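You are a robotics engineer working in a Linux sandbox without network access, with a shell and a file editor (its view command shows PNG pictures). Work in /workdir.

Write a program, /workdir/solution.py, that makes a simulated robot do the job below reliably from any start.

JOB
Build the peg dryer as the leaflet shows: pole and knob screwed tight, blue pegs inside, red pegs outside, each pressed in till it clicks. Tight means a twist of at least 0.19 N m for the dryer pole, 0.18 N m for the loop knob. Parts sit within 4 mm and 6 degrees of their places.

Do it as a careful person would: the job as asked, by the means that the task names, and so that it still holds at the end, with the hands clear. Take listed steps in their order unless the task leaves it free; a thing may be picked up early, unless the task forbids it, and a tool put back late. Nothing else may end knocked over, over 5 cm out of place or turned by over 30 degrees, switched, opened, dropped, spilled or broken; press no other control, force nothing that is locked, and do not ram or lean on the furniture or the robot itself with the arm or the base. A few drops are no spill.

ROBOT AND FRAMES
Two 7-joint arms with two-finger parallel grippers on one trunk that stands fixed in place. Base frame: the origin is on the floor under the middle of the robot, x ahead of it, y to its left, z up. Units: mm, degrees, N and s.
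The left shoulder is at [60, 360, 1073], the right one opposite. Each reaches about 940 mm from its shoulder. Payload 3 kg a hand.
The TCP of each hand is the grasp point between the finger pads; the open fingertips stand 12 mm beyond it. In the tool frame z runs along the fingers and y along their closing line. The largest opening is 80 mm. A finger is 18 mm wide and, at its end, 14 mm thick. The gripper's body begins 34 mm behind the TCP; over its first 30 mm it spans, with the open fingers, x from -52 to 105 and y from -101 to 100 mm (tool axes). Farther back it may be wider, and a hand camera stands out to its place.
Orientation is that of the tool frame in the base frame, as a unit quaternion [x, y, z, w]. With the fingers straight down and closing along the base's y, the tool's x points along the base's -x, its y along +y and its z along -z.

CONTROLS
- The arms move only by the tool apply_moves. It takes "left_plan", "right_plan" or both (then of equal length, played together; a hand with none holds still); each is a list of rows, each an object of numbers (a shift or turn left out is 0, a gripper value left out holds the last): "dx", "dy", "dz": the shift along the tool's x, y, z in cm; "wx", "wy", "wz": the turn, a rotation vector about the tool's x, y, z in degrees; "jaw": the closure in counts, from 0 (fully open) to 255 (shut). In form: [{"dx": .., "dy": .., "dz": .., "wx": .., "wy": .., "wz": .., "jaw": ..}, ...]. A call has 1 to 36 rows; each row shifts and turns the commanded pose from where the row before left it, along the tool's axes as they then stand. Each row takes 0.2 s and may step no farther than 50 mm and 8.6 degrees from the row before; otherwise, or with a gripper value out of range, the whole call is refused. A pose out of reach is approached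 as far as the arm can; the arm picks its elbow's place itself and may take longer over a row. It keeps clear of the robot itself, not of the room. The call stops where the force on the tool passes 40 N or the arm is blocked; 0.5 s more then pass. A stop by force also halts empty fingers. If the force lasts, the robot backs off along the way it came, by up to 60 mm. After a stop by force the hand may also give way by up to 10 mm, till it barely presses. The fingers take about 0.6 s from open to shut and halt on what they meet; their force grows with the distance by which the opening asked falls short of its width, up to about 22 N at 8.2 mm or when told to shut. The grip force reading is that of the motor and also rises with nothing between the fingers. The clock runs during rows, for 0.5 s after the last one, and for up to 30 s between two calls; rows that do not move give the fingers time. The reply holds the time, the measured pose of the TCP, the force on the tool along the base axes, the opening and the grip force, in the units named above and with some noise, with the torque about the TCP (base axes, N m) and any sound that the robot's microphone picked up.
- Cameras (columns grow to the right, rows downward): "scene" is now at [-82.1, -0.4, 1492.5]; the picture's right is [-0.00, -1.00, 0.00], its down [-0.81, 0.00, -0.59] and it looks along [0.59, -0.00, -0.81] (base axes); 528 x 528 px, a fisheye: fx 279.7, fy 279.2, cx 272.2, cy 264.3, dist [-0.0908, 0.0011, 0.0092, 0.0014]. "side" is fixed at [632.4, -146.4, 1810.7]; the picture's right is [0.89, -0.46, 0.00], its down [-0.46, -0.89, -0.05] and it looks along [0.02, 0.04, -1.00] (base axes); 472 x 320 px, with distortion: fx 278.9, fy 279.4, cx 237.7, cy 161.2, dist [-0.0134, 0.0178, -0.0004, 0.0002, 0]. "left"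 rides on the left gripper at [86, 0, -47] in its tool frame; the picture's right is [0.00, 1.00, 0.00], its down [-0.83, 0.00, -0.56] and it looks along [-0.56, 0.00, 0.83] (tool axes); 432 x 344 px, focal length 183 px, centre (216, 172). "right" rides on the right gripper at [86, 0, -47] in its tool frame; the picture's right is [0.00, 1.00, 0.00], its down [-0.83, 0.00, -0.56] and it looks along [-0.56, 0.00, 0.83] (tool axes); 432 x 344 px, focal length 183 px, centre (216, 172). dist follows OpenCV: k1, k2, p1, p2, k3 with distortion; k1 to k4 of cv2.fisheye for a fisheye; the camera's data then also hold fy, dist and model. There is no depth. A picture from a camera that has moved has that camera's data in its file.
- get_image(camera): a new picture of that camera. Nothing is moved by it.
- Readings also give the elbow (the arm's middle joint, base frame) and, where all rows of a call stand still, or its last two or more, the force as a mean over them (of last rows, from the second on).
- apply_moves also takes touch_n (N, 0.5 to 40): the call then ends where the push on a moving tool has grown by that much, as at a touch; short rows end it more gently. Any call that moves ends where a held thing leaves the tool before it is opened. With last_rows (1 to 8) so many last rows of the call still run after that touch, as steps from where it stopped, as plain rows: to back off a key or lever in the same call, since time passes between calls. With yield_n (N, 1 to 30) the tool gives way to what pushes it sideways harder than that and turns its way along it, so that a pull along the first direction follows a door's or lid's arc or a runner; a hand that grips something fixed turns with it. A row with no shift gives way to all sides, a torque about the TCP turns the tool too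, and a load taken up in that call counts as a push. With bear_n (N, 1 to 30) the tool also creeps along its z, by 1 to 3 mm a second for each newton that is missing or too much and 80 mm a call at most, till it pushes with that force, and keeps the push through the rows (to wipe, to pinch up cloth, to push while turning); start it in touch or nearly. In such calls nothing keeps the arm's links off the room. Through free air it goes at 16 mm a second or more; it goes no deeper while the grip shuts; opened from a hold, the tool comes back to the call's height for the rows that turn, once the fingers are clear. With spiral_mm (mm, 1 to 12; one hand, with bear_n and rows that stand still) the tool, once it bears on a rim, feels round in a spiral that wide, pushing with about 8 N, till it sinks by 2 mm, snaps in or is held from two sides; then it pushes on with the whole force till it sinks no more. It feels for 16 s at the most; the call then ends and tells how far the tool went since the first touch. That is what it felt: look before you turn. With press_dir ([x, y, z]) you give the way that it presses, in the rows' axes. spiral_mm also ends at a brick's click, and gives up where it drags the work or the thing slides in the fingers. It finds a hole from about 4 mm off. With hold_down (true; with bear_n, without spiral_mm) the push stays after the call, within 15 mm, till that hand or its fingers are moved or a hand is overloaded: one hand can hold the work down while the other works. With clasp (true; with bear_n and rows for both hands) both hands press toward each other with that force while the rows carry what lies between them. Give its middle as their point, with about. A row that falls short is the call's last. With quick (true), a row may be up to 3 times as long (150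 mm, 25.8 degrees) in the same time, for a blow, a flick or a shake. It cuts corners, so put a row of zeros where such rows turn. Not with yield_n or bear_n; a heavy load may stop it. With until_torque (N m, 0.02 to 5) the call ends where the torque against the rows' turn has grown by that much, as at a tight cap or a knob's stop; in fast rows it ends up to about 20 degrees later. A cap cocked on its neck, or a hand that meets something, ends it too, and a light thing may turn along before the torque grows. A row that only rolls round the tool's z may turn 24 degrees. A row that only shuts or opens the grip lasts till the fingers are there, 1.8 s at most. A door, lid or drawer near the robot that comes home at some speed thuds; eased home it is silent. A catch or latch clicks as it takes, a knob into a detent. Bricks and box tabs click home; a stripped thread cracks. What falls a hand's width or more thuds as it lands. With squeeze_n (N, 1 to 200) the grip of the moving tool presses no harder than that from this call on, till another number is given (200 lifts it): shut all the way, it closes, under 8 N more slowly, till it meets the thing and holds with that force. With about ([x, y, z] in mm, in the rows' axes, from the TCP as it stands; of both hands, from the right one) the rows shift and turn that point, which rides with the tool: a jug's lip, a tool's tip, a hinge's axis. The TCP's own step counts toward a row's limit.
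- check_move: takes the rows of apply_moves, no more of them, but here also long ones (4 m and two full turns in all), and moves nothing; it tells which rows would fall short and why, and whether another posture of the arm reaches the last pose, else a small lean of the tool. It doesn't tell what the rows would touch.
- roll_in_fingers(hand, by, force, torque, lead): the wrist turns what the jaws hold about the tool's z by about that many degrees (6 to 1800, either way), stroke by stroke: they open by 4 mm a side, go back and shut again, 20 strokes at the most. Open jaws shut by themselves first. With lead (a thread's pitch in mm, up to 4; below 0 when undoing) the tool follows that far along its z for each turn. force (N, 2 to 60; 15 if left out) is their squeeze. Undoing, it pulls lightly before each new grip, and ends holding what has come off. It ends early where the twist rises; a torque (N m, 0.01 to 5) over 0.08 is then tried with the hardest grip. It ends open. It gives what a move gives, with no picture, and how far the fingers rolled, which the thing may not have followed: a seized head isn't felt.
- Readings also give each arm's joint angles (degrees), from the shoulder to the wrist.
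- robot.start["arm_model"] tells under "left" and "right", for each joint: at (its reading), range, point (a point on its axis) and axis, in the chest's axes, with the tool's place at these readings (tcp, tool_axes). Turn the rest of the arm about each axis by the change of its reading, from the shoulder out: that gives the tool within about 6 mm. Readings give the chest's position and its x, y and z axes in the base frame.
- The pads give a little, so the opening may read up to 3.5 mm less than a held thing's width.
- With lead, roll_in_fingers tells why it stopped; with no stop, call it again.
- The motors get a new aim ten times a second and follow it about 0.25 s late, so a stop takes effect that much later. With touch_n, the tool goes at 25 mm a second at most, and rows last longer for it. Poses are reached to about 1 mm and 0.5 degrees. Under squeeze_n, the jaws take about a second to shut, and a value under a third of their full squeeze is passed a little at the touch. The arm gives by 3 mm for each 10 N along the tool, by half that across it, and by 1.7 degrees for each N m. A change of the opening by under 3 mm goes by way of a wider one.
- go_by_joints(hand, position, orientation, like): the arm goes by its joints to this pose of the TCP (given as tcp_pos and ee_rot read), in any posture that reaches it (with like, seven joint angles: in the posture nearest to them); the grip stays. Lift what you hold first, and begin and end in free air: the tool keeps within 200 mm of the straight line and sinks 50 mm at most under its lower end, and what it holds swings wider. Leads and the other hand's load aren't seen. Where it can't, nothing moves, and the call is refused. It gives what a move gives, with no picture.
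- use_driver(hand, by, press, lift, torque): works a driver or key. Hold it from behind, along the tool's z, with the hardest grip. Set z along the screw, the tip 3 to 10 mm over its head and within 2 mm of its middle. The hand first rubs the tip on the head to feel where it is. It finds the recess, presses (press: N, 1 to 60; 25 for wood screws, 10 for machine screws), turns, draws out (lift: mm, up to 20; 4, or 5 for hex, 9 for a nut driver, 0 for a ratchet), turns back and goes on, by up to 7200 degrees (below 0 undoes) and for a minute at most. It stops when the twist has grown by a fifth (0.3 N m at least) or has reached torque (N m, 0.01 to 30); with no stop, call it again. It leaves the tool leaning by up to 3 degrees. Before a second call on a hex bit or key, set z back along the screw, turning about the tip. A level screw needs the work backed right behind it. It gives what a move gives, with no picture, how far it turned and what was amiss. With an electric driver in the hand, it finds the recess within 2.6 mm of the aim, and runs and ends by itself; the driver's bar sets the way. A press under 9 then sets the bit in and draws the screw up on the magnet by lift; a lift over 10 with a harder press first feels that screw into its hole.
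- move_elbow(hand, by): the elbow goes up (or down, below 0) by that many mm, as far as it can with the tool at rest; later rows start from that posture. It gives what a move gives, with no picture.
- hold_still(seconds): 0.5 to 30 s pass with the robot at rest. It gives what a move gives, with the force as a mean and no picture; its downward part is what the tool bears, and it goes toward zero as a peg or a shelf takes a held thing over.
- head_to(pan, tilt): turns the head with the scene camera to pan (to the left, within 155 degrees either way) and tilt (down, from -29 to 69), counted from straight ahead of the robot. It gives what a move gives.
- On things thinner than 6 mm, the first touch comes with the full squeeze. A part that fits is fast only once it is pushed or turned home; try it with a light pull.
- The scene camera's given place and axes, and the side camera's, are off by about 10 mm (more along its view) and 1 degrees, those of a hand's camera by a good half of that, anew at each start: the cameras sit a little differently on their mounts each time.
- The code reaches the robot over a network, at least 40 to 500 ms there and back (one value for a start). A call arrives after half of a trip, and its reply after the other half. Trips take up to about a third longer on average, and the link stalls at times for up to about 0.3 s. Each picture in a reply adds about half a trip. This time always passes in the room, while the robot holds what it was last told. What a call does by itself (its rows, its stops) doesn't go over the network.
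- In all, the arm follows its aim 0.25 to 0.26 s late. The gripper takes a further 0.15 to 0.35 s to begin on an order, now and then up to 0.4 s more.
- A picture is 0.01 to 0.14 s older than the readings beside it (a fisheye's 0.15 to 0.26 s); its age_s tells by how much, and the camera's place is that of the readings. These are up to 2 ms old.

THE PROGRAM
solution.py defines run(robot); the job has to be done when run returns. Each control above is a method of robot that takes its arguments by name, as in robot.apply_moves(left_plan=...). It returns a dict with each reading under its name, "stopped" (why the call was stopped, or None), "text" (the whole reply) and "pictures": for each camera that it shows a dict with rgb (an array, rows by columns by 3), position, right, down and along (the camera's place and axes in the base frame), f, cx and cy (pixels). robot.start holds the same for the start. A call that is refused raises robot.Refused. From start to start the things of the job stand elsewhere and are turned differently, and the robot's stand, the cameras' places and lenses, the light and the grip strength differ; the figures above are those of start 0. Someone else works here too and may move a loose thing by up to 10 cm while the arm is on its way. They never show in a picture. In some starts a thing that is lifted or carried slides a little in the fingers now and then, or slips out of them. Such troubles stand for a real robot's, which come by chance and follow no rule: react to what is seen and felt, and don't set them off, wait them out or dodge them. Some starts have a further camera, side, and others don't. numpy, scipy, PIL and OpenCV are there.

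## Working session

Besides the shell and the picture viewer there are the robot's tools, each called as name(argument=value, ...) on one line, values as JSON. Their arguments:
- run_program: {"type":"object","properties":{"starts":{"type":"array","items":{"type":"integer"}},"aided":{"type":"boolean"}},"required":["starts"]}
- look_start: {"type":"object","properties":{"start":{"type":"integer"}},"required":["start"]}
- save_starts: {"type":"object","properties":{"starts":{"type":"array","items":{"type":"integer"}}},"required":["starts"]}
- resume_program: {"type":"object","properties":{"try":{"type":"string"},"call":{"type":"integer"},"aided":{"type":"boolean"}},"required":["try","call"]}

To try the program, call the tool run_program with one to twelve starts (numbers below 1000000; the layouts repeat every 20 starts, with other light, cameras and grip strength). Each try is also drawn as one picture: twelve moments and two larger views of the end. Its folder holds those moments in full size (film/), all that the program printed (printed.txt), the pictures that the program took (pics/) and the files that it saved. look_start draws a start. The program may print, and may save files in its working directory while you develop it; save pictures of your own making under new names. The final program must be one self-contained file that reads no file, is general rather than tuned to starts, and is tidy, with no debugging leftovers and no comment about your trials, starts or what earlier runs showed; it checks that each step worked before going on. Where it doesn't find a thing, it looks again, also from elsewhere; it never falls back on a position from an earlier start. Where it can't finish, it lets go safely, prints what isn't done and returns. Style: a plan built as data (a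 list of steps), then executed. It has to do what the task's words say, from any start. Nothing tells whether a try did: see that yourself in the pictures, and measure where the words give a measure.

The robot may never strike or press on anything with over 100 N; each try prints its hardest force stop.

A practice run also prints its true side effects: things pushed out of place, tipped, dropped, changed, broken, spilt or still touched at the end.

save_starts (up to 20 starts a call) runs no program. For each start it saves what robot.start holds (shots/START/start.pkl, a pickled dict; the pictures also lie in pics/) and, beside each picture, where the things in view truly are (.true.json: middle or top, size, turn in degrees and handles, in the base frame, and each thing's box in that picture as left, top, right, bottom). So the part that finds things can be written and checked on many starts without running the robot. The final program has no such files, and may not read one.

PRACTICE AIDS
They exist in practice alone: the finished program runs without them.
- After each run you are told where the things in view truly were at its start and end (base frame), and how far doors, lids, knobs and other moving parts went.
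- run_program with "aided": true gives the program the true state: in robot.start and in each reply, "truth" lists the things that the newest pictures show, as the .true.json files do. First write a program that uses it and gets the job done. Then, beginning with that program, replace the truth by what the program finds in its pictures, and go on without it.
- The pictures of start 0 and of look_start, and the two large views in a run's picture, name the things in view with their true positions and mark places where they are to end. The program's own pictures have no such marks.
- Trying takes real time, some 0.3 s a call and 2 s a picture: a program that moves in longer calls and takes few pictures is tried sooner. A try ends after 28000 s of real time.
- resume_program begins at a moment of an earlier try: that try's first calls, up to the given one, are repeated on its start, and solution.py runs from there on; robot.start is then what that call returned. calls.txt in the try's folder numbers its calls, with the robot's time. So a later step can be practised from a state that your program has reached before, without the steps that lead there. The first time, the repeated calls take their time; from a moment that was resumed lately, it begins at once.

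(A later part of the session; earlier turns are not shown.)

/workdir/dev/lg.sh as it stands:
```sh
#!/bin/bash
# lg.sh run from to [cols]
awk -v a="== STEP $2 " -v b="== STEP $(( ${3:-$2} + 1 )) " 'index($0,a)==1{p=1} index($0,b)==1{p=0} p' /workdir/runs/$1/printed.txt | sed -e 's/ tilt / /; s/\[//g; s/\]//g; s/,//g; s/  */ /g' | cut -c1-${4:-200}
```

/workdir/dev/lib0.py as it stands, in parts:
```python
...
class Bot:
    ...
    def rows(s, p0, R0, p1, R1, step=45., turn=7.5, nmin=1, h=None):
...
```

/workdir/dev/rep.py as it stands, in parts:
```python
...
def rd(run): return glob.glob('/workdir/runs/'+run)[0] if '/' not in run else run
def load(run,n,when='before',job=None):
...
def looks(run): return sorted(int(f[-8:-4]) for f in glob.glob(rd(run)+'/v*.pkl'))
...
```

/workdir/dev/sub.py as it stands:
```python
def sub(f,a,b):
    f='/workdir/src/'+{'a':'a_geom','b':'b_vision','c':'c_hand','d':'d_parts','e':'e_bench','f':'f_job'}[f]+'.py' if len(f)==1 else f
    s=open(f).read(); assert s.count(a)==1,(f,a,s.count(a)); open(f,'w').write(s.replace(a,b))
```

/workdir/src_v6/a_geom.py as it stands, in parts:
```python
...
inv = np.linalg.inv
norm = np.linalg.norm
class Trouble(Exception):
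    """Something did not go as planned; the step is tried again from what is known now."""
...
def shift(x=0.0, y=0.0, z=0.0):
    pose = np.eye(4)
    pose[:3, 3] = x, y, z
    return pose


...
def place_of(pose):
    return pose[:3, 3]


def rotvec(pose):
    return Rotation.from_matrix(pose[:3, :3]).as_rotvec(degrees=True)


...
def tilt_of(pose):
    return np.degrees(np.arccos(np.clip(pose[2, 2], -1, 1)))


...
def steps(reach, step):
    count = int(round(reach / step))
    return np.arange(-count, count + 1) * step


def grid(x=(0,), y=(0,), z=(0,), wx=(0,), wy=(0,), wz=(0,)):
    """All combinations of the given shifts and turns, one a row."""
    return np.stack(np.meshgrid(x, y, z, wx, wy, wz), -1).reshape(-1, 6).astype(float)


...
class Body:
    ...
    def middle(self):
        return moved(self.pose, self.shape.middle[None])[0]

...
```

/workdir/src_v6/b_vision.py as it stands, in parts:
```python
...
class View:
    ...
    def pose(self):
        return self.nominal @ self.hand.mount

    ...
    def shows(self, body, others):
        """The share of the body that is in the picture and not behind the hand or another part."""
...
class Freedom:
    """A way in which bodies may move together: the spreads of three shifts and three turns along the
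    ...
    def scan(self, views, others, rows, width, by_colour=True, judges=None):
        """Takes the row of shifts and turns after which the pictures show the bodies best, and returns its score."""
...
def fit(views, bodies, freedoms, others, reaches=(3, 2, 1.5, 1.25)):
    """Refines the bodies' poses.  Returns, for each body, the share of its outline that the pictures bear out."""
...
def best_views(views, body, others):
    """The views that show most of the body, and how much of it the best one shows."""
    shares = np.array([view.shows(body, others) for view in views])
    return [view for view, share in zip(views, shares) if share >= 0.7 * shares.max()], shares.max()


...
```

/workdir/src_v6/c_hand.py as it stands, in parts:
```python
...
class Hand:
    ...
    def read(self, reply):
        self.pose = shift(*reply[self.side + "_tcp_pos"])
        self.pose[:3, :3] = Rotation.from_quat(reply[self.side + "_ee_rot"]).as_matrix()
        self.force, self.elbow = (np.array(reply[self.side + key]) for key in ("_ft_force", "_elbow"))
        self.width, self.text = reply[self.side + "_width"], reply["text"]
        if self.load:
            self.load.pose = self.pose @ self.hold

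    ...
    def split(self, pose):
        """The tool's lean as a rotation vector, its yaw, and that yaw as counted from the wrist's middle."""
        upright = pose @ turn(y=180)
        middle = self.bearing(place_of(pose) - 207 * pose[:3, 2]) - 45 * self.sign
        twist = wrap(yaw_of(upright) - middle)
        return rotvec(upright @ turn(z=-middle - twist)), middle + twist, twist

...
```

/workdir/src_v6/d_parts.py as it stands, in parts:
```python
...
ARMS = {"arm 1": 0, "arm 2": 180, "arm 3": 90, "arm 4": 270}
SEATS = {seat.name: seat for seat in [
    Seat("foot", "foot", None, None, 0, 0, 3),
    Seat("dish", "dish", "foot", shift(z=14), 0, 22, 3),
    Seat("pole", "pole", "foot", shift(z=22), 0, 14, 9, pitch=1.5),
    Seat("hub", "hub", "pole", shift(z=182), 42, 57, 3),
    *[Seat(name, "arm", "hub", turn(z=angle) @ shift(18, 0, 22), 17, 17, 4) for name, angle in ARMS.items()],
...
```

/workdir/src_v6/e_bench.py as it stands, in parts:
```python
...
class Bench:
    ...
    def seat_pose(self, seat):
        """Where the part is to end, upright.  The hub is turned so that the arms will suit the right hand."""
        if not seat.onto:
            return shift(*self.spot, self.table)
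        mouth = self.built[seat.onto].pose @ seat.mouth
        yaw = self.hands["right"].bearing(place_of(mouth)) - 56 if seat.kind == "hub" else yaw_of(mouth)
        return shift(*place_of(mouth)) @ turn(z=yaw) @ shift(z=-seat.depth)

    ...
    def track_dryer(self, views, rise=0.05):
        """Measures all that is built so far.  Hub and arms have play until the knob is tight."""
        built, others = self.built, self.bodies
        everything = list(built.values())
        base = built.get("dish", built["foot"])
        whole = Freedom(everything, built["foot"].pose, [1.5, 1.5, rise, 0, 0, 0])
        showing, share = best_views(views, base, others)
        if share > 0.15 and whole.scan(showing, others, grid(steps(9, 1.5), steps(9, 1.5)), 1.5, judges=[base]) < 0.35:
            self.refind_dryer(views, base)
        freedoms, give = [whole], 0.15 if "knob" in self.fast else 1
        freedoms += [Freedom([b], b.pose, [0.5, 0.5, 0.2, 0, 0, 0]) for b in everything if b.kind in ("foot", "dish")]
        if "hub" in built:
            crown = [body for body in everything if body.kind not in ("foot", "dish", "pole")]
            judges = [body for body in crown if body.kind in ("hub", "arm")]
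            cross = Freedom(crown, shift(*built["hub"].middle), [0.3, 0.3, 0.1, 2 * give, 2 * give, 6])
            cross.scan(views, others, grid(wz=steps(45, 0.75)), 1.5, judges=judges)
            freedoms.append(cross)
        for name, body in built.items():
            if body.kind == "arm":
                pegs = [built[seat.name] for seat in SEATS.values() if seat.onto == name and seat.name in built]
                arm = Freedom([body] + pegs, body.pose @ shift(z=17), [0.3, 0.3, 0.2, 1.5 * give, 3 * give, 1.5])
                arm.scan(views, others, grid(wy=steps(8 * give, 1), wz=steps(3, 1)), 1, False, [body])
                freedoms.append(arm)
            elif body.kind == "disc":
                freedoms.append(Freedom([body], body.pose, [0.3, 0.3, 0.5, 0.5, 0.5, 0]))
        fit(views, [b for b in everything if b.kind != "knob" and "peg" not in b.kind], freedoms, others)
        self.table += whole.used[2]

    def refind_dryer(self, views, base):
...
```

```bash
cd /workdir; cat > /tmp/e1.py <<'E'
exec(open('/workdir/dev/sub.py').read())
sub('e','''        for name, body in built.items():
            if body.kind == "arm":
                pegs = [built[seat.name] for seat in SEATS.values() if seat.onto == name and seat.name in built]
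                arm = Freedom([body] + pegs, body.pose @ shift(z=17), [0.3, 0.3, 0.2, 1.5 * give, 3 * give, 1.5])
                arm.scan(views, others, grid(wy=steps(8 * give, 1), wz=steps(3, 1)), 1, False, [body])
                freedoms.append(arm)
            elif body.kind == "disc":
                freedoms.append(Freedom([body], body.pose, [0.3, 0.3, 0.5, 0.5, 0.5, 0]))
        fit(views, [b for b in everything if b.kind != "knob" and "peg" not in b.kind], freedoms, others)
        self.table += whole.used[2]
''','''        freedoms += [self.track_arm(name, views, give) for name in ARMS if name in built]
        freedoms += [Freedom([b], b.pose, [0.3, 0.3, 0.5, 0.5, 0.5, 0]) for b in everything if b.kind == "disc"]
        fit(views, [b for b in everything if b.kind != "knob" and "peg" not in b.kind], freedoms, others)
        self.table += whole.used[2]

    def track_arm(self, name, views, give):
        """Finds roughly how an arm hangs, and returns the freedom that is left to it and its pegs.
        It starts from the socket each time, so that errors don't add up while the arm is half hidden."""
        arm, socket = self.built[name], self.built["hub"].pose @ SEATS[name].mouth
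        riders = [arm] + [peg for other, peg in self.built.items() if SEATS[other].onto == name]
        back = socket @ shift(z=-SEATS[name].depth) @ inv(arm.pose)
        for body in riders:
            body.pose = back @ body.pose
        freedom = Freedom(riders, socket, [0.3, 0.3, 0.2, 1.5 * give, 3 * give, 1.5])
        freedom.scan(views, self.bodies, grid(wy=steps(8 * give, 1), wz=steps(3, 1)), 1, False, [arm])
        return freedom
''')
E
python3 /tmp/e1.py; cat dev/off.py | head -30; cat > /tmp/t4.py <<'E'
exec(open('/workdir/dev/rep.py').read().split("if __name__")[0])
import os
def rel(b,name):
    seat=SEATS[name]; r=inv(b['hub']@seat.mouth@shift(z=-seat.depth))@b[name]; return rotvec(r)
for run in sys.argv[1:]:
    carry=None; pend=[]; mx=np.zeros(3); mxt=np.zeros(3); diffs=[]; tt=0
    for n in looks(run):
        rec=pickle.load(open('%s/v%04d.pkl'%(rd(run),n),'rb'))
        if 'hub' not in rec['before']['built']: continue
        j,v=load(run,n)
        changed=not np.allclose(rec['before']['built']['hub'][1],rec['after']['built']['hub'][1])
        if not changed: continue
        if carry:
            dz=j.table-carry['table']
            for k in j.built:
                if k in carry['b']: 
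                    z=j.built[k].pose[2,3]
                    if k!='knob': j.built[k].pose=shift(z=dz)@carry['b'][k]
            for k in j.built:
                if k not in carry['b'] and k!='knob': j.built[k].pose=j.seat_pose(SEATS[k]) if k!='hub' else j.built[k].pose
        try: j.track_dryer([v])
        except Trouble as t: print(n,t); continue
        b={k:x.pose for k,x in j.built.items()}; carry=dict(b=b,table=j.table)
        old={k:x[1] for k,x in rec['after']['built'].items()}
        for a in ARMS:
            if a in b:
                if 'knob' in j.fast: mxt=np.maximum(mxt,np.abs(rel(b,a)))
                else: mx=np.maximum(mx,np.abs(rel(b,a)))
        if 'knob' in j.fast: tt=max(tt,tilt_of(b['hub']))
        if v.load is not None and 'peg' in v.load.kind:
            seat=next(s for s in SEATS.values() if s.kind==v.load.kind and s.name not in b)
            new,o=(place_of(d[seat.onto]@seat.mouth) for d in (b,old))
            diffs.append('%d %s'%(n,np.round(new-o,1)))
    print(run,'loose',np.round(mx,1),'tight',np.round(mxt,1),'hub tilt %.1f'%tt); print('   ',' '.join(diffs))
E
(python3 /tmp/t4.py 025_start20 025_start21 025_start22 025_start23 > /tmp/a.txt &  python3 /tmp/t4.py 025_start24 025_start25 025_start26 025_start27 > /tmp/b.txt; wait); cat /tmp/a.txt /tmp/b.txt
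```

```text
"""offline helpers"""
import sys,pickle,time,glob
src=''.join(open(f).read() for f in sorted(glob.glob('/workdir/src/[a-y]_*.py')))
exec(compile(src,'src','exec'))
np.set_printoptions(precision=2,suppress=True,linewidth=200)
class Dummy:
    def __init__(s): s.mount=np.eye(4)
def oldview(path,hand,side):
    d=pickle.load(open(path,'rb')); st=d['state']
    T=np.eye(4); u,_,vt=np.linalg.svd(np.array([d['right'],d['down'],d['along']]).T); T[:3,:3]=u@vt; T[:3,3]=d['position']
    tool=np.eye(4); tool[:3,:3]=Rotation.from_quat(st[side+'_ee_rot']).as_matrix(); tool[:3,3]=st[side+'_tcp_pos']
    v=View(hand,d,T,[Body('gripper',tool,gripper_shape(st[side+'_width']))]); v.raw=d['rgb']; v.truth=d['truth']; v.name=path.split('/')[-1]; v.tool=tool; v.width=st[side+'_width']
    return v
def overlay(v,bodies,others=(),S=4,half=60,centre=None,reach=1.5):
    ss=[s for s in (v.sight(b,list(others)+list(bodies),reach) for b in bodies) if s]
    raw=getattr(v,'raw',None); raw=v.rgb.astype(np.uint8) if raw is None else raw
    if half is None: im=raw; o=np.zeros(2)
    else:
        uv=np.vstack([v.project(moved(s.body.pose,s.points)) for s in ss]) if ss else np.array([[216,172.]])
        c=np.round((uv.max(0)+uv.min(0))/2 if centre is None else centre)
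        im=cv2.getRectSubPix(raw,(2*half+1,2*half+1),(float(c[0]),float(c[1]))); o=c-half
    im=cv2.resize(im,None,fx=S,fy=S,interpolation=cv2.INTER_CUBIC)
    for s in ss:
        uv=v.project(moved(s.body.pose,s.points)); e=misses(s)
        for q,m,w in zip((uv-o+.5)*S-.5,e,s.weights):
            cv2.circle(im,(int(round(q[0]*16)),int(round(q[1]*16))),int(16*(1.0 if S>2.5 else .6)),(0,255,0) if w>.1 and abs(m)<.5 else (255,255,0) if w>.1 else (255,0,255),-1,cv2.LINE_AA,4)
    im=np.ascontiguousarray(im[::-1,::-1]); cv2.putText(im,getattr(v,'name',''),(5,15),0,.5,(255,255,0),1)
    return im
def sheet(ims,out,cols=3):
    ims=list(ims)
025_start20 loose [2.6 6.8 1.8] tight [0.2 0.3 1.3] hub tilt 0.4
    269 [-0.   0.1 -0. ] 279 [ 0.3 -0.5  0.6] 289 [-0.1 -0.4  0.5] 305 [-0.  -0.   0.1] 315 [-0.3 -0.1  0.5] 325 [ 0.2 -0.1 -0.3] 336 [-0.5 -0.2  0.6] 346 [ 0.1  0.  -0.1]
025_start21 loose [1.9 4.6 2. ] tight [0.2 0.5 1.4] hub tilt 0.4
    292 [-0.  -0.1  0.2] 302 [ 0.2 -0.4  0.7] 312 [-0.1 -0.3  0.4] 322 [ 0.1 -0.1  0.1] 332 [ 0.  -0.1  0.2] 344 [ 0.4 -0.4  0.8] 354 [-0.1 -0.4  0.5] 364 [0.1 0.  0. ] 366 [ 0.1 -0.   0.1]
025_start22 loose [1.2 4.3 2.9] tight [0.2 0.8 2.2] hub tilt 0.9
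    266 [ 0.  -0.   0.1] 278 [ 0.1 -0.3  0.5] 288 [ -0.5   5.3 -12. ] 301 [-0.   0.1  0. ] 311 [-0.1 -0.   0.1] 321 [-0.1  0.2  0.4] 323 [ 0.1 -0.1 -0.1] 334 [ -6.   11.2 -24.8] 336 [ -5.1  10.3 -24.7] 358 [ -7.5  10.9 -23. ] 360 [ -5.2   9.5 -23.6] 402 [ -4.6   7.8 -19.3] 424 [ -5.5   7.3 -15.7] 426 [ -2.7   5.5 -14.9] 428 [ -2.6   5.2 -14.2] 448 [ 0.1  0.2 -0.4] 450 [ 0.1  0.2 -0.2]
025_start23 loose [1.3 3.9 1.2] tight [0.2 0.5 1.3] hub tilt 0.6
    264 [0.1 0.  0.1] 274 [ 0.3 -0.4  0.7] 284 [-0.1 -0.2  0.3] 294 [ 0.  -0.1  0.1] 304 [ 0.1 -0.   0.1] 314 [ 0.4 -0.5  0.9] 324 [-0.1 -0.6  0.7] 334 [ 0.1  0.4 -0.6]
025_start24 loose [1.9 3.8 0.8] tight [0.1 0.4 1.5] hub tilt 0.4
    292 [-0.  -0.1  0.2] 302 [ 0.2 -0.3  0.5] 312 [-0.  -0.4  0.5] 322 [ 0.  -0.1  0.1] 332 [ 0.  -0.   0.1] 343 [ 0.3 -0.4  0.7] 353 [-0.1 -0.7  0.9] 364 [ 0.   0.3 -0.4]
025_start25 loose [1.6 4.2 2.4] tight [0.1 0.6 1.7] hub tilt 0.6
    269 [ 0.   0.1 -0.1] 280 [ 0.3 -0.4  0.7] 292 [-0.1 -0.4  0.5] 302 [-0. -0. -0.] 312 [ 0.  -0.1  0.1] 322 [ 0.5 -0.6  1. ] 332 [-0.1 -0.4  0.5] 342 [ 0.   0.3 -0.5]
025_start26 loose [2.2 4.1 0.6] tight [0.1 0.6 1.6] hub tilt 0.6
    270 [0.  0.  0.1] 280 [ 0.2 -0.4  0.8] 290 [-0.1 -0.4  0.5] 300 [-0. -0. -0.] 310 [-0.  -0.  -0.1] 322 [ 0.4 -0.6  1.3] 333 [-0.  -0.3  0.5] 343 [ 0.   0.4 -0.6]
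025_start27 loose [1.5 7.1 2.6] tight [0.1 0.3 1.8] hub tilt 0.3
    266 [-0.  -0.   0.2] 278 [ 0.2 -0.2  0.4] 289 [-0.  -0.4  0.5] 299 [-0. -0. -0.] 309 [-0.  -0.   0.1] 319 [ 0.3 -0.4  0.6] 329 [-0.1 -0.3  0.4] 339 [ 0.  -0.   0.1] 341 [ 0.  -0.   0.1]
```

```bash
cd /workdir; bash dev/lg.sh 025_start24 11 11 170 | grep -v 'look ' | head -70; for n in 20 21 22 23 24 25 26 27; do echo "$n: $(awk '/TOUCH/{t++} /lowered/{printf "%s:%d ", $2, t; t=0} /== STEP/{t=0}' runs/025_start$n/printed.txt)"; done
```

```text
== STEP 11 put arm 1 in (call 121 t 292 cpu 32)
 plan 0.0s None
 plan 0.4s arm 717. 260. 767. 0 left cost 0 width 22 yaw -90 lean 0
 #122 t297 L18 717.3 298.1 844.3 yaw -90 0.2 F 0.4 0.3 -0.4 T -0.02 0.0 0.01 w 37.7 q7 -83 sw 2 
 locate arm moved 0.27 scores 1.0 1.0 any 0.98 supports 0.99 0.99 716.99 315.13 751.96 -90.09 (est-true -0.1 0.1 0.5 0)
 #124 t302 L15 717.7 296.6 784.6 yaw -90 0.2 F -0.5 -0.5 0.9 T -0.06 -0.02 -0.02 w 37.7 q7 -84 sw 1 
 locate arm moved 0.24 scores 0.9 0.9 any 0.91 supports 0.97 0.97 717.19 315.08 751.83 -90.01 (est-true 0.2 0.1 0.3 0)
 #126 t305 L6 717.7 296.5 804.1 yaw -90 0.2 F 0.4 0.0 0.1 T 0.01 0.01 0.06 w 0.0 q7 -83 sw 1 
 #127 t306 L4 TOUCH 717.9 296.4 804.1 yaw -90 0.2 F 0.1 -0.2 0.2 T 0.04 0.02 0.03 w 0.0 q7 -83 sw 1 >> stopped in row 1 (left hand): the held thing left the tool; the com
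put arm 1 in: the part slipped out of the fingers
 #128 t309 L10 717.6 296.4 843.4 yaw -90 0.2 F -0.1 0.7 0.2 T -0.01 0.01 0.02 w 14.0 q7 -83 sw 1 
 #129 t313 L16 638.8 -35.2 1025.8 yaw 12 0.1 F 0.2 -0.1 -0.4 T 0.02 -0.02 -0.02 w 79.2 q7 45 sw -5 
 #131 t317 L15 650.3 9.8 1021.2 yaw -78 10.1 F -0.1 -0.1 -0.3 T -0.01 0.01 0.01 w 79.2 q7 -52 sw 2 
 #133 t322 L16 679.9 -28.6 1025.6 yaw -178 0.3 F 0.5 0.4 -0.8 T -0.03 -0.01 0.02 w 79.2 q7 -140 sw 15 
 dryer 0.3s table 748.72 {'foot': 0.91 'dish': 0.84 'pole': 0.85 'hub': 0.94} ft658.3 -29.1 pe658.2 -29.2 hb658.4 -29.7 910.8 -27. 0.2 (est-true 0.2 -0.2 -0.6 0) YAWS foo
 dryer 0.3s table 748.67 {'foot': 0.91 'dish': 0.84 'pole': 0.84 'hub': 0.94} ft658.3 -29.1 pe658.2 -29.2 hb658.4 -29.7 910.9 -27. 0.1 (est-true 0.2 -0.2 -0.7 0) YAWS foo
 #135 t329 L25 539.3 170.4 1028.7 yaw 0 8.1 F -0.2 -0.5 -0.4 T 0.02 -0.01 0.0 w 79.2 q7 25 sw -1 
 #137 t332 L6 539.8 340.3 1028.8 yaw 0 8.1 F 0.1 0.6 1.2 T 0.0 -0.01 0.01 w 79.2 q7 4 sw 2 
 search arm 64.5s '0.96@723260763' '0.95@721260763' '0.93@703262779' '0.93@729259755' '0.90@711260775' '0.90@720260779' '0.90@719261783'
 #139 t365 L10 719.9 257.0 848.1 yaw 56 0.1 F -0.1 0.9 0.1 T 0.01 0.01 -0.01 w 79.2 q7 60 sw -6 
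 #141 t369 L11 711.4 261.1 847.8 yaw -9 5.0 F 0.2 -0.5 0.2 T 0.05 0.03 -0.02 w 79.2 q7 2 sw 2 
 #143 t372 L12 715.6 284.7 844.0 yaw -73 14.9 F -0.3 0.4 0.1 T 0.0 0.03 0.02 w 79.2 q7 -71 sw 16 
 #145 t377 L14 726.6 262.2 847.4 yaw -154 0.1 F 0.3 -0.4 -0.1 T -0.03 -0.01 0.01 w 79.2 q7 -129 sw 23 
 search arm 24.7s '0.94@718260763' '0.94@718260763' '0.89@717259783' '0.86@717261783' '0.74@718251763' '0.71@718241763' '0.69@718281783'
 polish 0.96 level arm 718. 261. 766. 0 (est-true -0.5 -0.2 0.4 tilt 0)
 polish 0.96 free arm 718. 261. 766. 0 (est-true -0.4 -0.2 0.4 tilt 0)
 polish 0.93 level arm 718. 261. 766. 0 (est-true -0.4 -0.2 0.3 tilt 0)
 polish 0.93 free arm 718. 261. 766. 0 (est-true -0.4 -0.2 0.4 tilt 0)
 polish 0.96 level arm 718. 261. 766. 0 (est-true -0.4 -0.3 0.3 tilt 0)
 polish 0.96 free arm 718. 261. 766. 0 (est-true -0.4 -0.2 0.4 tilt 0)
 polish 0.85 level arm 717. 261. 783. 180 (est-true -0.5 -0.2 17.4 tilt 0)
 polish 0.85 free arm 717. 261. 783. 179 (est-true -0.5 -0.2 17.4 tilt 0)
 polish 0.83 level arm 717. 261. 783. 180 (est-true -0.5 -0.2 17.4 tilt 0)
 polish 0.83 free arm 717. 261. 783. 180 (est-true -0.5 -0.2 17.4 tilt 0)
 polish 0.72 level arm 718. 252. 766. 0 (est-true -0.4 -8.6 0.2 tilt 0)
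 polish 0.97 free arm 718. 261. 766. 0 (est-true -0.4 -0.2 0.4 tilt 0)
 polish 0.65 level arm 718. 246. 766. 0 (est-true -0.4 -15.2 0.1 tilt 0)
 polish 0.93 free arm 718. 261. 766. 0 (est-true -0.4 -0.2 0.4 tilt 0)
 polish 0.62 level arm 718. 283. 783. 180 (est-true -0.5 21.7 17.4 tilt 0)
 polish 0.61 free arm 717. 283. 783. 180 (est-true -0.5 21.6 17.4 tilt 0)
 identify 28.5s 1.00 arm 718. 261. 766. 0 (est-true -0.5 -0.2 0.4 tilt 0)
 plan 0.0s None
 plan 0.0s arm 718. 261. 766. 0 left cost 0 width 22 yaw -90 lean 0
 #147 t407 LELBOW 726.7 262.4 847.5 yaw -154 0.2 F 1.0 0.8 0.2 T -0.04 0.03 -0.02 w 79.2 q7 -141 sw 6 >> left hand out of reach approached as far as the arm can: row 1
 #148 t410 L10 717.0 296.9 844.3 yaw -90 0.3 F -0.6 0.2 0.6 T 0.04 -0.01 -0.02 w 38.1 q7 -88 sw -3 
 locate arm moved 0.11 scores 1.0 1.0 any 0.98 supports 1.0 1.0 717.48 315.81 751.89 -89.96 (est-true -0.5 -0.2 0.4 0)
 #150 t415 L16 717.2 297.7 784.0 yaw -90 0.3 F -0.3 0.3 0.0 T 0.05 0.0 -0.03 w 38.1 q7 -87 sw -3 
 locate arm moved 0.36 scores 0.91 0.91 any 0.9 supports 0.97 0.97 717.41 315.47 751.79 -89.92 (est-true -0.6 -0.5 0.3 0)
 #152 t418 L5 716.6 298.3 792.5 yaw -90 0.3 F 0.1 -0.2 0.5 T -0.02 -0.02 -0.02 w 21.0 q7 -87 sw -3 
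 #153 t423 L19 689.4 -45.9 989.4 yaw -27 0.3 F 0.6 0.6 -1.0 T -0.03 -0.01 0.05 w 21.0 q7 3 sw -7 
 load True scores 0.87 0.9 supports 0.87 0.91 -0.87 0.35 -0.01 hold-anchor -0.21 -0.09 -0.04 -0.16 0.12 -0.03 (est-true 0.2 0.2 -0.6 0) 0.2s
 dryer 0.1s table 748.67 {'foot': 1.0 'dish': 0.87 'pole': 0.83 'hub': 0.98} ft658.2 -29.1 pe657.9 -29.1 hb658.3 -29.7 910.9 -27.1 0.4 (est-true -0.1 -0.1 -0.7 0) YAWS fo
 #155 t428 L18 TOUCH 689.4 -45.7 948.4 yaw -27 0.4 F 0.7 0.1 -0.1 T 0.04 -0.01 0.0 w 21.0 q7 2 sw -7 
 lowered arm off -0.85 -0.09 0.41
 #156 t430 L7 690.1 -45.8 1007.0 yaw -27 0.4 F 0.6 -1.5 0.4 T -0.01 0.02 0.01 w 38.3 q7 3 sw -7 
 dryer 0.1s table 748.69 {'foot': 0.97 'dish': 0.83 'pole': 0.84 'hub': 0.97 'arm': 0.97} ft658.2 -29.2 pe657.9 -29.2 hb657.5 -29.8 911. -27.4 3.9 (est-true -0.1 -0.2 -0.
 seated arm 1 0.0 score 0.90 0. 0. 0. 0. 0. 0. (est-true 0.8 -0.5 -0.6 7)
done: put arm 1 in
20: foot:1 dish:2 pole:1 hub:1 arm:1 arm:1 arm:1 arm:1 arm:1 disc:1 knob:4 blue:1 blue:1 blue:7 blue:1 red:1 red:2 red:1 red:3 
21: foot:1 dish:1 pole:1 hub:1 arm:6 arm:1 arm:1 arm:1 arm:1 disc:2 knob:1 blue:1 blue:1 blue:1 blue:1 red:1 red:1 red:1 red:1 
22: foot:1 dish:1 pole:1 hub:2 arm:1 arm:1 arm:1 arm:1 arm:2 disc:2 knob:1 blue:3 blue:1 blue:2 blue:1 red:1 red:2 red:31 red:19 red:1 
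23: foot:1 dish:1 pole:1 hub:1 arm:1 arm:1 arm:1 arm:1 arm:1 disc:1 knob:1 blue:1 blue:1 blue:1 blue:1 red:1 red:1 red:1 red:1 
24: foot:1 dish:1 pole:1 hub:1 arm:2 arm:1 arm:1 arm:1 arm:1 disc:1 knob:1 blue:1 blue:1 blue:1 blue:1 red:2 red:1 red:2 red:1 
25: foot:1 dish:1 pole:1 hub:1 arm:1 arm:1 arm:1 arm:1 arm:1 disc:2 knob:3 blue:2 blue:2 blue:1 blue:1 red:1 red:1 red:1 red:1 
26: foot:1 dish:1 pole:1 hub:1 arm:1 arm:2 arm:1 arm:1 arm:1 disc:3 knob:1 blue:1 blue:1 blue:1 blue:1 red:3 red:2 red:1 red:1 
27: foot:1 dish:1 pole:1 hub:2 arm:1 arm:2 arm:2 arm:1 arm:1 disc:1 knob:1 blue:3 blue:2 blue:1 blue:1 red:1 red:1 red:1 red:1 
```

```bash
cd /workdir; bash dev/lg.sh 025_start21 11 11 190 | grep -v 'look ' | head -50; bash dev/lg.sh 025_start20 22 22 190 | grep -v 'look '; bash dev/lg.sh 025_start20 16 16 190 | grep -v 'look '
```

```text
== STEP 11 put arm 1 in (call 142 t 338 cpu 35)
 plan 0.0s None
 plan 0.4s arm 711. 256. 767. 0 left cost 0 width 22 yaw -89 lean 0
 #143 t344 L18 711.6 294.3 844.7 yaw -89 0.3 F 0.2 -0.5 0.2 T 0.02 -0.01 0.0 w 37.9 q7 -84 sw -2 
 locate arm moved 0.11 scores 1.0 1.0 any 0.98 supports 0.96 0.96 709.97 310.7 752.35 -89.19 (est-true -0.2 -0.3 0.9 0)
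 #145 t348 L16 709.1 292.3 785.1 yaw -89 0.3 F 0.5 -0.7 0.1 T 0.02 0.0 0.01 w 37.9 q7 -85 sw -1 
 locate arm moved 0.41 scores 0.91 0.91 any 0.88 supports 0.97 0.97 710.02 310.3 752.46 -89.12 (est-true -0.1 -0.7 1. 0)
 #147 t351 L6 710.1 292.4 805.0 yaw -89 0.3 F -0.3 0.9 -0.8 T 0.02 -0.01 -0.01 w 21.5 q7 -85 sw -2 
 #148 t356 L18 688.4 -47.8 991.3 yaw -27 0.3 F -0.2 0.7 -0.1 T 0.01 0.06 -0.01 w 21.4 q7 3 sw -6 
 load True scores 0.89 0.89 supports 0.9 0.91 -0.55 0.38 -0.39 hold-anchor -0.14 -0.11 0.02 0.01 -0.2 -0.1 (est-true -0.4 -0.4 1. 0) 0.2s
 dryer 0.1s table 748.99 {'foot': 0.93 'dish': 0.63 'pole': 0.39 'hub': 0.52} ft656.8 -30.2 pe655.6 -29.6 hb655.4 -30.2 911.4 -27.2 2.6 (est-true -1.4 1.4 0. 0) YAWS foot -96.0 hub -117.0 po
 #150 t359 L18 TOUCH 686.5 -46.8 966.4 yaw -27 0.2 F -0.2 -0.2 0.0 T 0.01 0.0 0.0 w 21.4 q7 3 sw -6 
 #151 t361 L13 TOUCH 687.8 -47.5 965.4 yaw -27 0.2 F 0.5 0.3 0.3 T 0.0 0.01 -0.01 w 21.4 q7 3 sw -6 
 #152 t363 L13 TOUCH 685.1 -46.2 966.2 yaw -27 0.2 F 0.4 0.7 1.1 T 0.03 0.02 -0.02 w 21.4 q7 3 sw -7 
 #153 t365 L13 TOUCH 686.6 -45.6 966.2 yaw -27 0.2 F 0.3 1.0 -0.2 T 0.0 0.05 -0.02 w 21.4 q7 3 sw -6 
 #154 t366 L13 TOUCH 686.2 -46.9 966.2 yaw -27 0.2 F -1.3 -0.7 0.0 T 0.04 0.05 0.01 w 21.4 q7 3 sw -5 
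 #155 t369 L13 TOUCH 688.2 -46.9 949.1 yaw -27 0.2 F 0.4 0.9 0.2 T 0.0 0.0 0.0 w 21.4 q7 3 sw -5 
 lowered arm off 1.85 -0.73 -0.77
 #156 t372 L8 687.6 -46.8 1008.4 yaw -27 0.2 F -0.3 -0.5 -0.4 T 0.02 0.0 0.0 w 38.3 q7 3 sw -6 
 dryer 0.1s table 749.01 {'foot': 0.91 'dish': 0.62 'pole': 0.7 'hub': 0.94 'arm': 0.91} ft656.9 -30.6 pe656.6 -30.5 hb656.2 -30.8 911.5 -26.9 3.7 (est-true -0.4 0.5 0.1 0) YAWS foot -96.0 h
 seated arm 1 1.5 score 0.84 0. 0. 1.5 0. 0. 0. (est-true -0.2 -0.3 -0.4 6)
done: put arm 1 in
== STEP 22 press in the blue peg on arm 3 (call 282 t 626 cpu 74)
 plan 0.0s None
 plan 0.1s blue peg 631. -327. 790. 0 right cost 0 width 20 yaw 135 lean 0
 #283 t629 R12 630.7 -326.2 887.1 yaw 135 0.1 F 0.6 0.4 0.2 T -0.02 -0.03 0.02 w 35.6 q7 -131 sw -0 
 locate blue peg moved 0.26 scores 0.98 0.98 any 0.96 supports 0.96 0.96 630.31 -327.53 756.84 -0. (est-true -0.7 -0.5 -0.2 0)
 #285 t633 R15 630.9 -326.7 826.9 yaw 135 0.1 F -0.3 -0.8 -0.3 T -0.02 0.0 0.0 w 35.6 q7 -132 sw 0 
 locate blue peg moved 0.59 scores 0.93 0.93 any 0.97 supports 0.95 0.95 630.89 -327.56 756.76 -0. (est-true -0.1 -0.6 -0.2 0)
 #287 t636 R10 630.5 -326.4 897.0 yaw 135 0.1 F 0.8 0.1 0.2 T -0.01 0.02 0.0 w 18.5 q7 -132 sw 0 
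 #288 t641 R21 699.3 28.1 1039.5 yaw 100 0.2 F 0.2 -0.2 -0.1 T -0.02 0.01 -0.03 w 18.3 q7 -68 sw -3 
 load True scores 0.87 0.87 supports 0.85 0.91 -1.41 1.09 1.58 hold-anchor 0.02 0.09 0.19 -0.07 0.77 0. (est-true -0.2 -1.1 0.1 0) 0.2s
 dryer 0.2s table 748.46 {'foot': 0.99 'dish': 0.83 'pole': 0.79 'hub': 0.93 'arm': 0.98 'disc': 0.68} ft657.7 -33.9 pe657.6 -33.8 hb656.9 -34.3 910.4 -34.8 0.5 (est-true -0.4 0.2 -1. 0) YAW
 #290 t647 R31 TOUCH 699.1 28.2 973.5 yaw 100 0.9 F -0.7 -2.5 1.7 T 0.0 0.01 0.03 w 18.3 q7 -68 sw -4 
 #291 t649 R12 TOUCH 698.7 29.2 973.7 yaw 100 0.9 F -0.7 -1.5 0.4 T -0.03 0.02 -0.01 w 18.3 q7 -68 sw -3 
 #292 t650 R12 TOUCH 699.6 26.7 972.0 yaw 100 0.9 F -0.4 -1.4 -0.7 T -0.04 0.03 0.01 w 18.3 q7 -68 sw -3 
 #293 t652 R12 TOUCH 698.2 27.9 972.0 yaw 100 0.8 F -0.5 -2.6 0.0 T -0.1 0.0 0.04 w 18.3 q7 -68 sw -3 
 #294 t654 R12 TOUCH 699.1 28.5 973.6 yaw 100 1.0 F -0.8 -1.6 1.9 T 0.01 -0.01 0.02 w 18.3 q7 -68 sw -3 
 #295 t655 R12 TOUCH 698.2 29.5 973.7 yaw 100 0.9 F 0.1 -0.7 2.9 T -0.03 0.01 0.04 w 18.3 q7 -68 sw -3 
 #296 t658 R12 TOUCH 698.8 27.0 961.3 yaw 100 0.9 F -2.6 -1.2 1.0 T -0.04 0.07 -0.05 w 18.3 q7 -68 sw -4 >> heard: snap
 lowered blue peg off -0.21 0.19 0.54
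 #297 t660 R8 699.4 25.8 1021.4 yaw 100 0.9 F 0.1 0.3 -0.2 T 0.0 -0.04 -0.02 w 36.2 q7 -68 sw -4 
 dryer 0.2s table 748.45 {'foot': 1.0 'dish': 0.88 'pole': 0.89 'hub': 0.93 'arm': 1.0 'disc': 0.64} ft657.7 -33.9 pe657.6 -33.6 hb657. -34.3 910.4 -34.7 0.5 (est-true -0.4 0.4 -1. 0) YAWS f
done: press in the blue peg on arm 3
== STEP 16 start the knob on its thread (call 190 t 416 cpu 62)
 plan 0.0s None
 plan 0.2s knob 632. 310. 770. 0 left cost 0 width 30 yaw -120 lean 0
 #191 t420 L12 632.5 309.7 824.7 yaw -120 0.1 F -0.3 -0.8 -0.2 T -0.01 -0.01 -0.02 w 45.7 q7 -105 sw 9 
 locate knob moved 0.34 scores 0.94 0.94 any 0.88 supports 0.94 0.94 631.62 310.18 748.58 89. (est-true 0.6 0.2 0. 0)
 #193 t424 L15 632.1 310.2 763.0 yaw -121 0.1 F 0.1 -0.2 -1.1 T -0.02 0.01 -0.03 w 45.7 q7 -103 sw 11 
 locate knob moved 0.43 scores 0.28 0.27 any 0.88 supports 0.73 0.74 631.71 310.6 748.57 89.09 (est-true 0.7 0.6 0. 0)
 #195 t426 L5 631.7 310.0 772.8 yaw -121 0.3 F -0.6 0.1 0.4 T 0.01 0.01 0.02 w 28.8 q7 -103 sw 11 
 #196 t432 L29 659.4 -30.8 1006.2 yaw 60 0.3 F 1.1 -0.2 -1.1 T 0.01 -0.01 0.02 w 28.8 q7 93 sw -1 
 load True scores 0.84 0.84 supports 0.73 0.75 0.47 -1.08 -0.61 hold-anchor -0.03 0.21 -0.56 -0.1 -0.11 -0.13 (est-true -0.6 -0.8 -0.2 0) 0.2s
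 dryer 0.2s table 748.67 {'foot': 1.0 'dish': 0.92 'pole': 0.82 'hub': 0.82 'arm': 1.0 'disc': 0.92} ft659.1 -30.1 pe659.1 -29.9 hb658.8 -30.5 910.9 -25.9 0.6 (est-true 0.2 0.1 -0.8 0) YAWS 
 #198 t435 L19 TOUCH 660.0 -30.2 980.2 yaw 60 0.2 F -0.6 0.6 0.2 T 0.02 0.01 0.03 w 28.8 q7 92 sw -2 
 #199 t437 L14 TOUCH 660.8 -29.4 981.1 yaw 60 0.2 F -0.2 0.3 0.2 T 0.0 0.01 0.0 w 28.8 q7 92 sw -2 
 #200 t439 L14 TOUCH 660.0 -30.8 980.1 yaw 60 0.2 F -1.0 0.5 0.1 T 0.0 0.01 0.01 w 28.8 q7 92 sw -1 
 #201 t441 L14 TOUCH 659.1 -30.6 974.9 yaw 60 0.1 F -1.4 -0.4 0.9 T 0.02 0.04 0.01 w 28.8 q7 92 sw -2 
 lowered knob off -0.29 -0.71 7.42
 #202 t448 L36 658.1 -32.9 974.4 yaw 155 0.3 F -0.6 -3.9 -1.4 T 0.08 0.12 0.0 w 28.8 q7 -157 sw 29 
 #203 t450 L7 TOUCH 657.9 -34.0 974.1 yaw 155 0.6 F -0.6 -3.2 -0.6 T 0.05 -0.04 0.01 w 28.8 q7 -157 sw 29 
 #204 t450 L1 657.8 -33.5 974.2 yaw 155 0.6 F 0.0 -3.7 0.1 T 0.08 0.0 -0.01 w 28.8 q7 -157 sw 29 
 #205 t454 L7 658.8 -31.7 1033.4 yaw 155 0.2 F -0.7 -0.2 0.5 T -0.01 -0.02 0.01 w 45.6 q7 -159 sw 28 
 dryer 0.3s table 748.67 {'foot': 0.99 'dish': 0.82 'pole': 0.85 'hub': 0.96 'arm': 0.97 'disc': 0.85} ft657.4 -33.9 pe657.3 -33.8 hb656.9 -34.8 911. -33.9 1. (est-true -0.6 0.2 -0.8 0) YAWS
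 seated knob 4.5 score 0.63 0. 0. 4.5 0. 0. 10. (est-true -0. 1.2 -0.3 0)
done: start the knob on its thread
```

```bash
cd /workdir; cat > /tmp/t5.py <<'E'
exec(open('/workdir/dev/rep.py').read().split("if __name__")[0])
import os
variant=sys.argv[1]
def track(self, views, rise=0.05):
    built, others = self.built, self.bodies
    everything = list(built.values())
    base = built.get("dish", built["foot"])
    if 'B' in variant:
        ax=built.get("pole",built["foot"]).middle
        for b in everything:
            if b.kind in ("foot","dish"): b.pose=shift(*(ax-b.middle)[:2])@b.pose
    whole = Freedom(everything, built["foot"].pose, [1.5, 1.5, rise, 0, 0, 0])
    showing, share = best_views(views, base, others)
    judges=[base]
    if 'C' in variant: judges=[base]+[b for b in everything if b.kind in ('hub','disc') and best_views(showing,b,others)[1]>0.15]
    if share > 0.15 and whole.scan(showing, others, grid(steps(9, 1.5), steps(9, 1.5)), 1.5, judges=judges) < 0.35:
        raise Trouble('lost')
    if 'E' in variant:
        whole.scan(views, others, grid(steps(3, .75), steps(3, .75)), 1, False, [b for b in everything if b.kind in ('foot','dish','pole','hub','disc')])
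    SH.append(norm(whole.used))
    freedoms, give = [whole], 0.15 if "knob" in self.fast else 1
    freedoms += [Freedom([b], b.pose, [0.5, 0.5, 0.2, 0, 0, 0]) for b in everything if b.kind in ("foot", "dish")]
    if "hub" in built:
        crown = [body for body in everything if body.kind not in ("foot", "dish", "pole")]
        judges = [body for body in crown if body.kind in ("hub", "arm")]
        cross = Freedom(crown, shift(*built["hub"].middle), [0.3, 0.3, 0.1, 2 * give, 2 * give, 6])
        cross.scan(views, others, grid(wz=steps(45, 0.75)), 1.5, judges=judges)
        freedoms.append(cross)
    freedoms += [self.track_arm(name, views, give) for name in ARMS if name in built]
    freedoms += [Freedom([b], b.pose, [0.3, 0.3, 0.5, 0.5, 0.5, 0]) for b in everything if b.kind == "disc"]
    s=fit(views, [b for b in everything if b.kind != "knob" and "peg" not in b.kind], freedoms, others)
    self.table += whole.used[2]
    return s
SH=[]
tot=[]
for run in sys.argv[2:]:
    carry=None; rows=[]
    for n in looks(run):
        rec=pickle.load(open('%s/v%04d.pkl'%(rd(run),n),'rb'))
        if 'pole' not in rec['before']['built']: continue
        if np.allclose(rec['before']['built']['pole'][1],rec['after']['built']['pole'][1]): continue
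        j,v=load(run,n)
        if carry:
            dz=j.table-carry['table']; old=dict(j.built)
            for k in j.built:
                if k in carry['b']:
                    z=j.built[k].pose[2,3]; j.built[k].pose=shift(z=dz)@carry['b'][k]
                    if k in('knob','pole'): j.built[k].pose[2,3]=z
                else:
                    z=j.built[k].pose[2,3]; j.built[k].pose=j.seat_pose(SEATS[k]); j.built[k].pose[2,3]=z
        try: s=track(j,[v])
        except Trouble as t: print(n,t); continue
        b={k:x.pose for k,x in j.built.items()}; carry=dict(b=b,table=j.table)
        T={t['name']:t for t in rec['truth'] or []}
        e=lambda k: (j.built[k].middle[:2]-T[_N[k]]['centre'][:2]) if k in j.built and _N[k] in T else [np.nan]*2
        _N={'hub':'square hub','pole':'dryer pole','dish':'drip dish'}
        sp=lambda k: s.get(j.built.get(k),np.nan) if k in j.built and v.shows(j.built[k],j.bodies)>.15 else np.nan
        rows.append([n,rec['side']=='left',*e('hub'),*e('pole'),sp('hub'),sp('pole'),sp('dish'),sp('foot'),norm((j.built['dish'].middle-j.built['pole'].middle)[:2])])
    R=np.array(rows,float)
    for side in (0,1):
        m=R[:,1]==side; R[m,2:6]-=np.nanmedian(R[m,2:6],0)
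    eh,ep=norm(R[:,2:4],axis=1),norm(R[:,4:6],axis=1)
    row=[np.sqrt(np.nanmean(eh**2)),np.nanmax(eh),np.sqrt(np.nanmean(ep**2)),np.nanmax(ep),*np.nanmean(R[:,6:10],0),np.nanmin(R[:,6]),R[:,10].max()]
    tot.append(row)
    print(variant,run,'hub rms %.2f max %.1f pole rms %.2f max %.1f sup hub %.3f pole %.3f dish %.3f foot %.3f minhub %.2f dishoff %.1f'%tuple(row),'worst',R[np.nanargmin(R[:,6]),0])
print(variant,'ALL',np.round(np.mean(tot,0),3))
E
R="025_start20 025_start21 025_start22 025_start23 025_start24 025_start25 025_start26 025_start27"
( (for v in A B BE; do python3 -W ignore /tmp/t5.py $v $R; done > /tmp/a.txt) & (for v in BC BCE; do python3 -W ignore /tmp/t5.py $v $R; done > /tmp/b.txt); wait); cat /tmp/a.txt /tmp/b.txt
```

```text
A 025_start20 hub rms 0.56 max 1.2 pole rms 0.73 max 3.8 sup hub 0.802 pole 0.829 dish 0.818 foot 0.957 minhub 0.37 dishoff 3.7 worst 227.0
A 025_start21 hub rms 0.54 max 2.7 pole rms 0.55 max 2.3 sup hub 0.734 pole 0.779 dish 0.729 foot 0.922 minhub 0.42 dishoff 3.5 worst 270.0
A 025_start22 hub rms 0.78 max 3.3 pole rms 0.90 max 3.2 sup hub 0.811 pole 0.794 dish 0.726 foot 0.934 minhub 0.45 dishoff 4.4 worst 132.0
A 025_start23 hub rms 0.61 max 1.7 pole rms 0.80 max 2.5 sup hub 0.780 pole 0.741 dish 0.729 foot 0.938 minhub 0.56 dishoff 3.4 worst 132.0
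A 025_start24 hub rms 0.36 max 1.0 pole rms 0.36 max 0.8 sup hub 0.856 pole 0.852 dish 0.804 foot 0.950 minhub 0.62 dishoff 1.6 worst 255.0
A 025_start25 hub rms 0.26 max 0.7 pole rms 0.38 max 0.8 sup hub 0.859 pole 0.842 dish 0.791 foot 0.943 minhub 0.67 dishoff 2.1 worst 342.0
A 025_start26 hub rms 0.45 max 1.1 pole rms 0.51 max 1.2 sup hub 0.730 pole 0.757 dish 0.694 foot 0.920 minhub 0.35 dishoff 2.7 worst 224.0
A 025_start27 hub rms 0.52 max 1.2 pole rms 0.45 max 1.2 sup hub 0.839 pole 0.870 dish 0.816 foot 0.942 minhub 0.53 dishoff 4.2 worst 233.0
A ALL [0.51 1.6  0.58 1.97 0.8  0.81 0.76 0.94 0.49 3.21]
B 025_start20 hub rms 0.54 max 1.1 pole rms 0.36 max 0.7 sup hub 0.826 pole 0.840 dish 0.818 foot 0.961 minhub 0.42 dishoff 1.7 worst 227.0
B 025_start21 hub rms 0.35 max 0.9 pole rms 0.45 max 1.0 sup hub 0.742 pole 0.786 dish 0.738 foot 0.922 minhub 0.36 dishoff 2.9 worst 266.0
B 025_start22 hub rms 0.57 max 1.4 pole rms 0.74 max 2.2 sup hub 0.829 pole 0.812 dish 0.730 foot 0.936 minhub 0.54 dishoff 2.4 worst 233.0
B 025_start23 hub rms 0.53 max 1.0 pole rms 0.74 max 2.5 sup hub 0.789 pole 0.762 dish 0.742 foot 0.935 minhub 0.55 dishoff 3.1 worst 218.0
B 025_start24 hub rms 0.34 max 0.9 pole rms 0.33 max 0.7 sup hub 0.849 pole 0.846 dish 0.795 foot 0.949 minhub 0.64 dishoff 2.6 worst 275.0
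B 025_start25 hub rms 0.26 max 0.7 pole rms 0.37 max 0.9 sup hub 0.863 pole 0.845 dish 0.790 foot 0.943 minhub 0.66 dishoff 1.3 worst 345.0
B 025_start26 hub rms 0.43 max 1.1 pole rms 0.47 max 1.2 sup hub 0.739 pole 0.743 dish 0.688 foot 0.931 minhub 0.40 dishoff 2.5 worst 224.0
B 025_start27 hub rms 0.52 max 1.2 pole rms 0.43 max 1.0 sup hub 0.833 pole 0.872 dish 0.823 foot 0.945 minhub 0.53 dishoff 2.2 worst 233.0
B ALL [0.44 1.04 0.49 1.29 0.81 0.81 0.77 0.94 0.51 2.34]
BE 025_start20 hub rms 0.54 max 1.1 pole rms 0.35 max 0.8 sup hub 0.814 pole 0.844 dish 0.806 foot 0.959 minhub 0.42 dishoff 2.0 worst 227.0
BE 025_start21 hub rms 0.35 max 0.9 pole rms 0.45 max 1.0 sup hub 0.745 pole 0.785 dish 0.719 foot 0.919 minhub 0.42 dishoff 2.8 worst 274.0
BE 025_start22 hub rms 0.59 max 1.4 pole rms 0.80 max 2.3 sup hub 0.830 pole 0.813 dish 0.709 foot 0.930 minhub 0.56 dishoff 2.8 worst 233.0
BE 025_start23 hub rms 0.54 max 1.1 pole rms 0.52 max 2.0 sup hub 0.799 pole 0.775 dish 0.746 foot 0.937 minhub 0.55 dishoff 3.0 worst 218.0
BE 025_start24 hub rms 0.35 max 0.9 pole rms 0.34 max 0.8 sup hub 0.854 pole 0.849 dish 0.798 foot 0.948 minhub 0.64 dishoff 1.7 worst 275.0
BE 025_start25 hub rms 0.27 max 0.6 pole rms 0.38 max 0.9 sup hub 0.854 pole 0.844 dish 0.784 foot 0.943 minhub 0.58 dishoff 1.3 worst 235.0
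BE 025_start26 hub rms 0.43 max 1.1 pole rms 0.53 max 1.3 sup hub 0.734 pole 0.749 dish 0.695 foot 0.926 minhub 0.29 dishoff 2.5 worst 236.0
BE 025_start27 hub rms 0.51 max 1.2 pole rms 0.44 max 1.0 sup hub 0.840 pole 0.871 dish 0.823 foot 0.944 minhub 0.50 dishoff 2.3 worst 233.0
BE ALL [0.45 1.05 0.48 1.25 0.81 0.82 0.76 0.94 0.49 2.3 ]
BC 025_start20 hub rms 0.80 max 2.4 pole rms 0.79 max 3.6 sup hub 0.811 pole 0.808 dish 0.797 foot 0.952 minhub 0.45 dishoff 2.9 worst 227.0
BC 025_start21 hub rms 0.62 max 3.3 pole rms 0.60 max 2.9 sup hub 0.724 pole 0.775 dish 0.734 foot 0.916 minhub 0.39 dishoff 2.9 worst 266.0
BC 025_start22 hub rms 0.60 max 1.4 pole rms 0.80 max 2.2 sup hub 0.822 pole 0.795 dish 0.711 foot 0.929 minhub 0.51 dishoff 3.8 worst 233.0
BC 025_start23 hub rms 0.55 max 1.1 pole rms 0.80 max 2.4 sup hub 0.782 pole 0.735 dish 0.737 foot 0.930 minhub 0.53 dishoff 3.7 worst 242.0
BC 025_start24 hub rms 0.35 max 0.9 pole rms 0.33 max 0.7 sup hub 0.852 pole 0.845 dish 0.802 foot 0.948 minhub 0.65 dishoff 2.6 worst 247.0
BC 025_start25 hub rms 0.27 max 0.7 pole rms 0.37 max 0.8 sup hub 0.858 pole 0.847 dish 0.788 foot 0.944 minhub 0.66 dishoff 1.3 worst 345.0
BC 025_start26 hub rms 1.03 max 4.4 pole rms 0.87 max 4.0 sup hub 0.722 pole 0.725 dish 0.693 foot 0.925 minhub 0.28 dishoff 1.7 worst 236.0
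BC 025_start27 hub rms 0.52 max 1.2 pole rms 0.44 max 1.0 sup hub 0.833 pole 0.872 dish 0.821 foot 0.945 minhub 0.55 dishoff 2.2 worst 233.0
BC ALL [0.59 1.93 0.63 2.21 0.8  0.8  0.76 0.94 0.5  2.63]
BCE 025_start20 hub rms 0.53 max 1.0 pole rms 0.35 max 0.8 sup hub 0.814 pole 0.841 dish 0.808 foot 0.958 minhub 0.39 dishoff 1.9 worst 227.0
BCE 025_start21 hub rms 0.35 max 0.9 pole rms 0.46 max 1.1 sup hub 0.750 pole 0.786 dish 0.726 foot 0.920 minhub 0.42 dishoff 2.8 worst 246.0
BCE 025_start22 hub rms 0.59 max 1.4 pole rms 0.80 max 2.3 sup hub 0.830 pole 0.814 dish 0.711 foot 0.930 minhub 0.56 dishoff 2.8 worst 233.0
BCE 025_start23 hub rms 0.54 max 1.1 pole rms 0.52 max 2.0 sup hub 0.799 pole 0.775 dish 0.746 foot 0.937 minhub 0.55 dishoff 3.0 worst 218.0
BCE 025_start24 hub rms 0.35 max 0.9 pole rms 0.34 max 0.7 sup hub 0.848 pole 0.849 dish 0.798 foot 0.949 minhub 0.64 dishoff 1.7 worst 275.0
BCE 025_start25 hub rms 0.26 max 0.6 pole rms 0.38 max 0.9 sup hub 0.856 pole 0.844 dish 0.782 foot 0.943 minhub 0.66 dishoff 1.3 worst 235.0
BCE 025_start26 hub rms 0.44 max 1.1 pole rms 0.50 max 1.3 sup hub 0.736 pole 0.742 dish 0.700 foot 0.928 minhub 0.28 dishoff 1.9 worst 228.0
BCE 025_start27 hub rms 0.53 max 1.3 pole rms 0.44 max 1.0 sup hub 0.837 pole 0.871 dish 0.823 foot 0.945 minhub 0.53 dishoff 2.3 worst 233.0
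BCE ALL [0.45 1.04 0.47 1.26 0.81 0.81 0.76 0.94 0.5  2.23]
```

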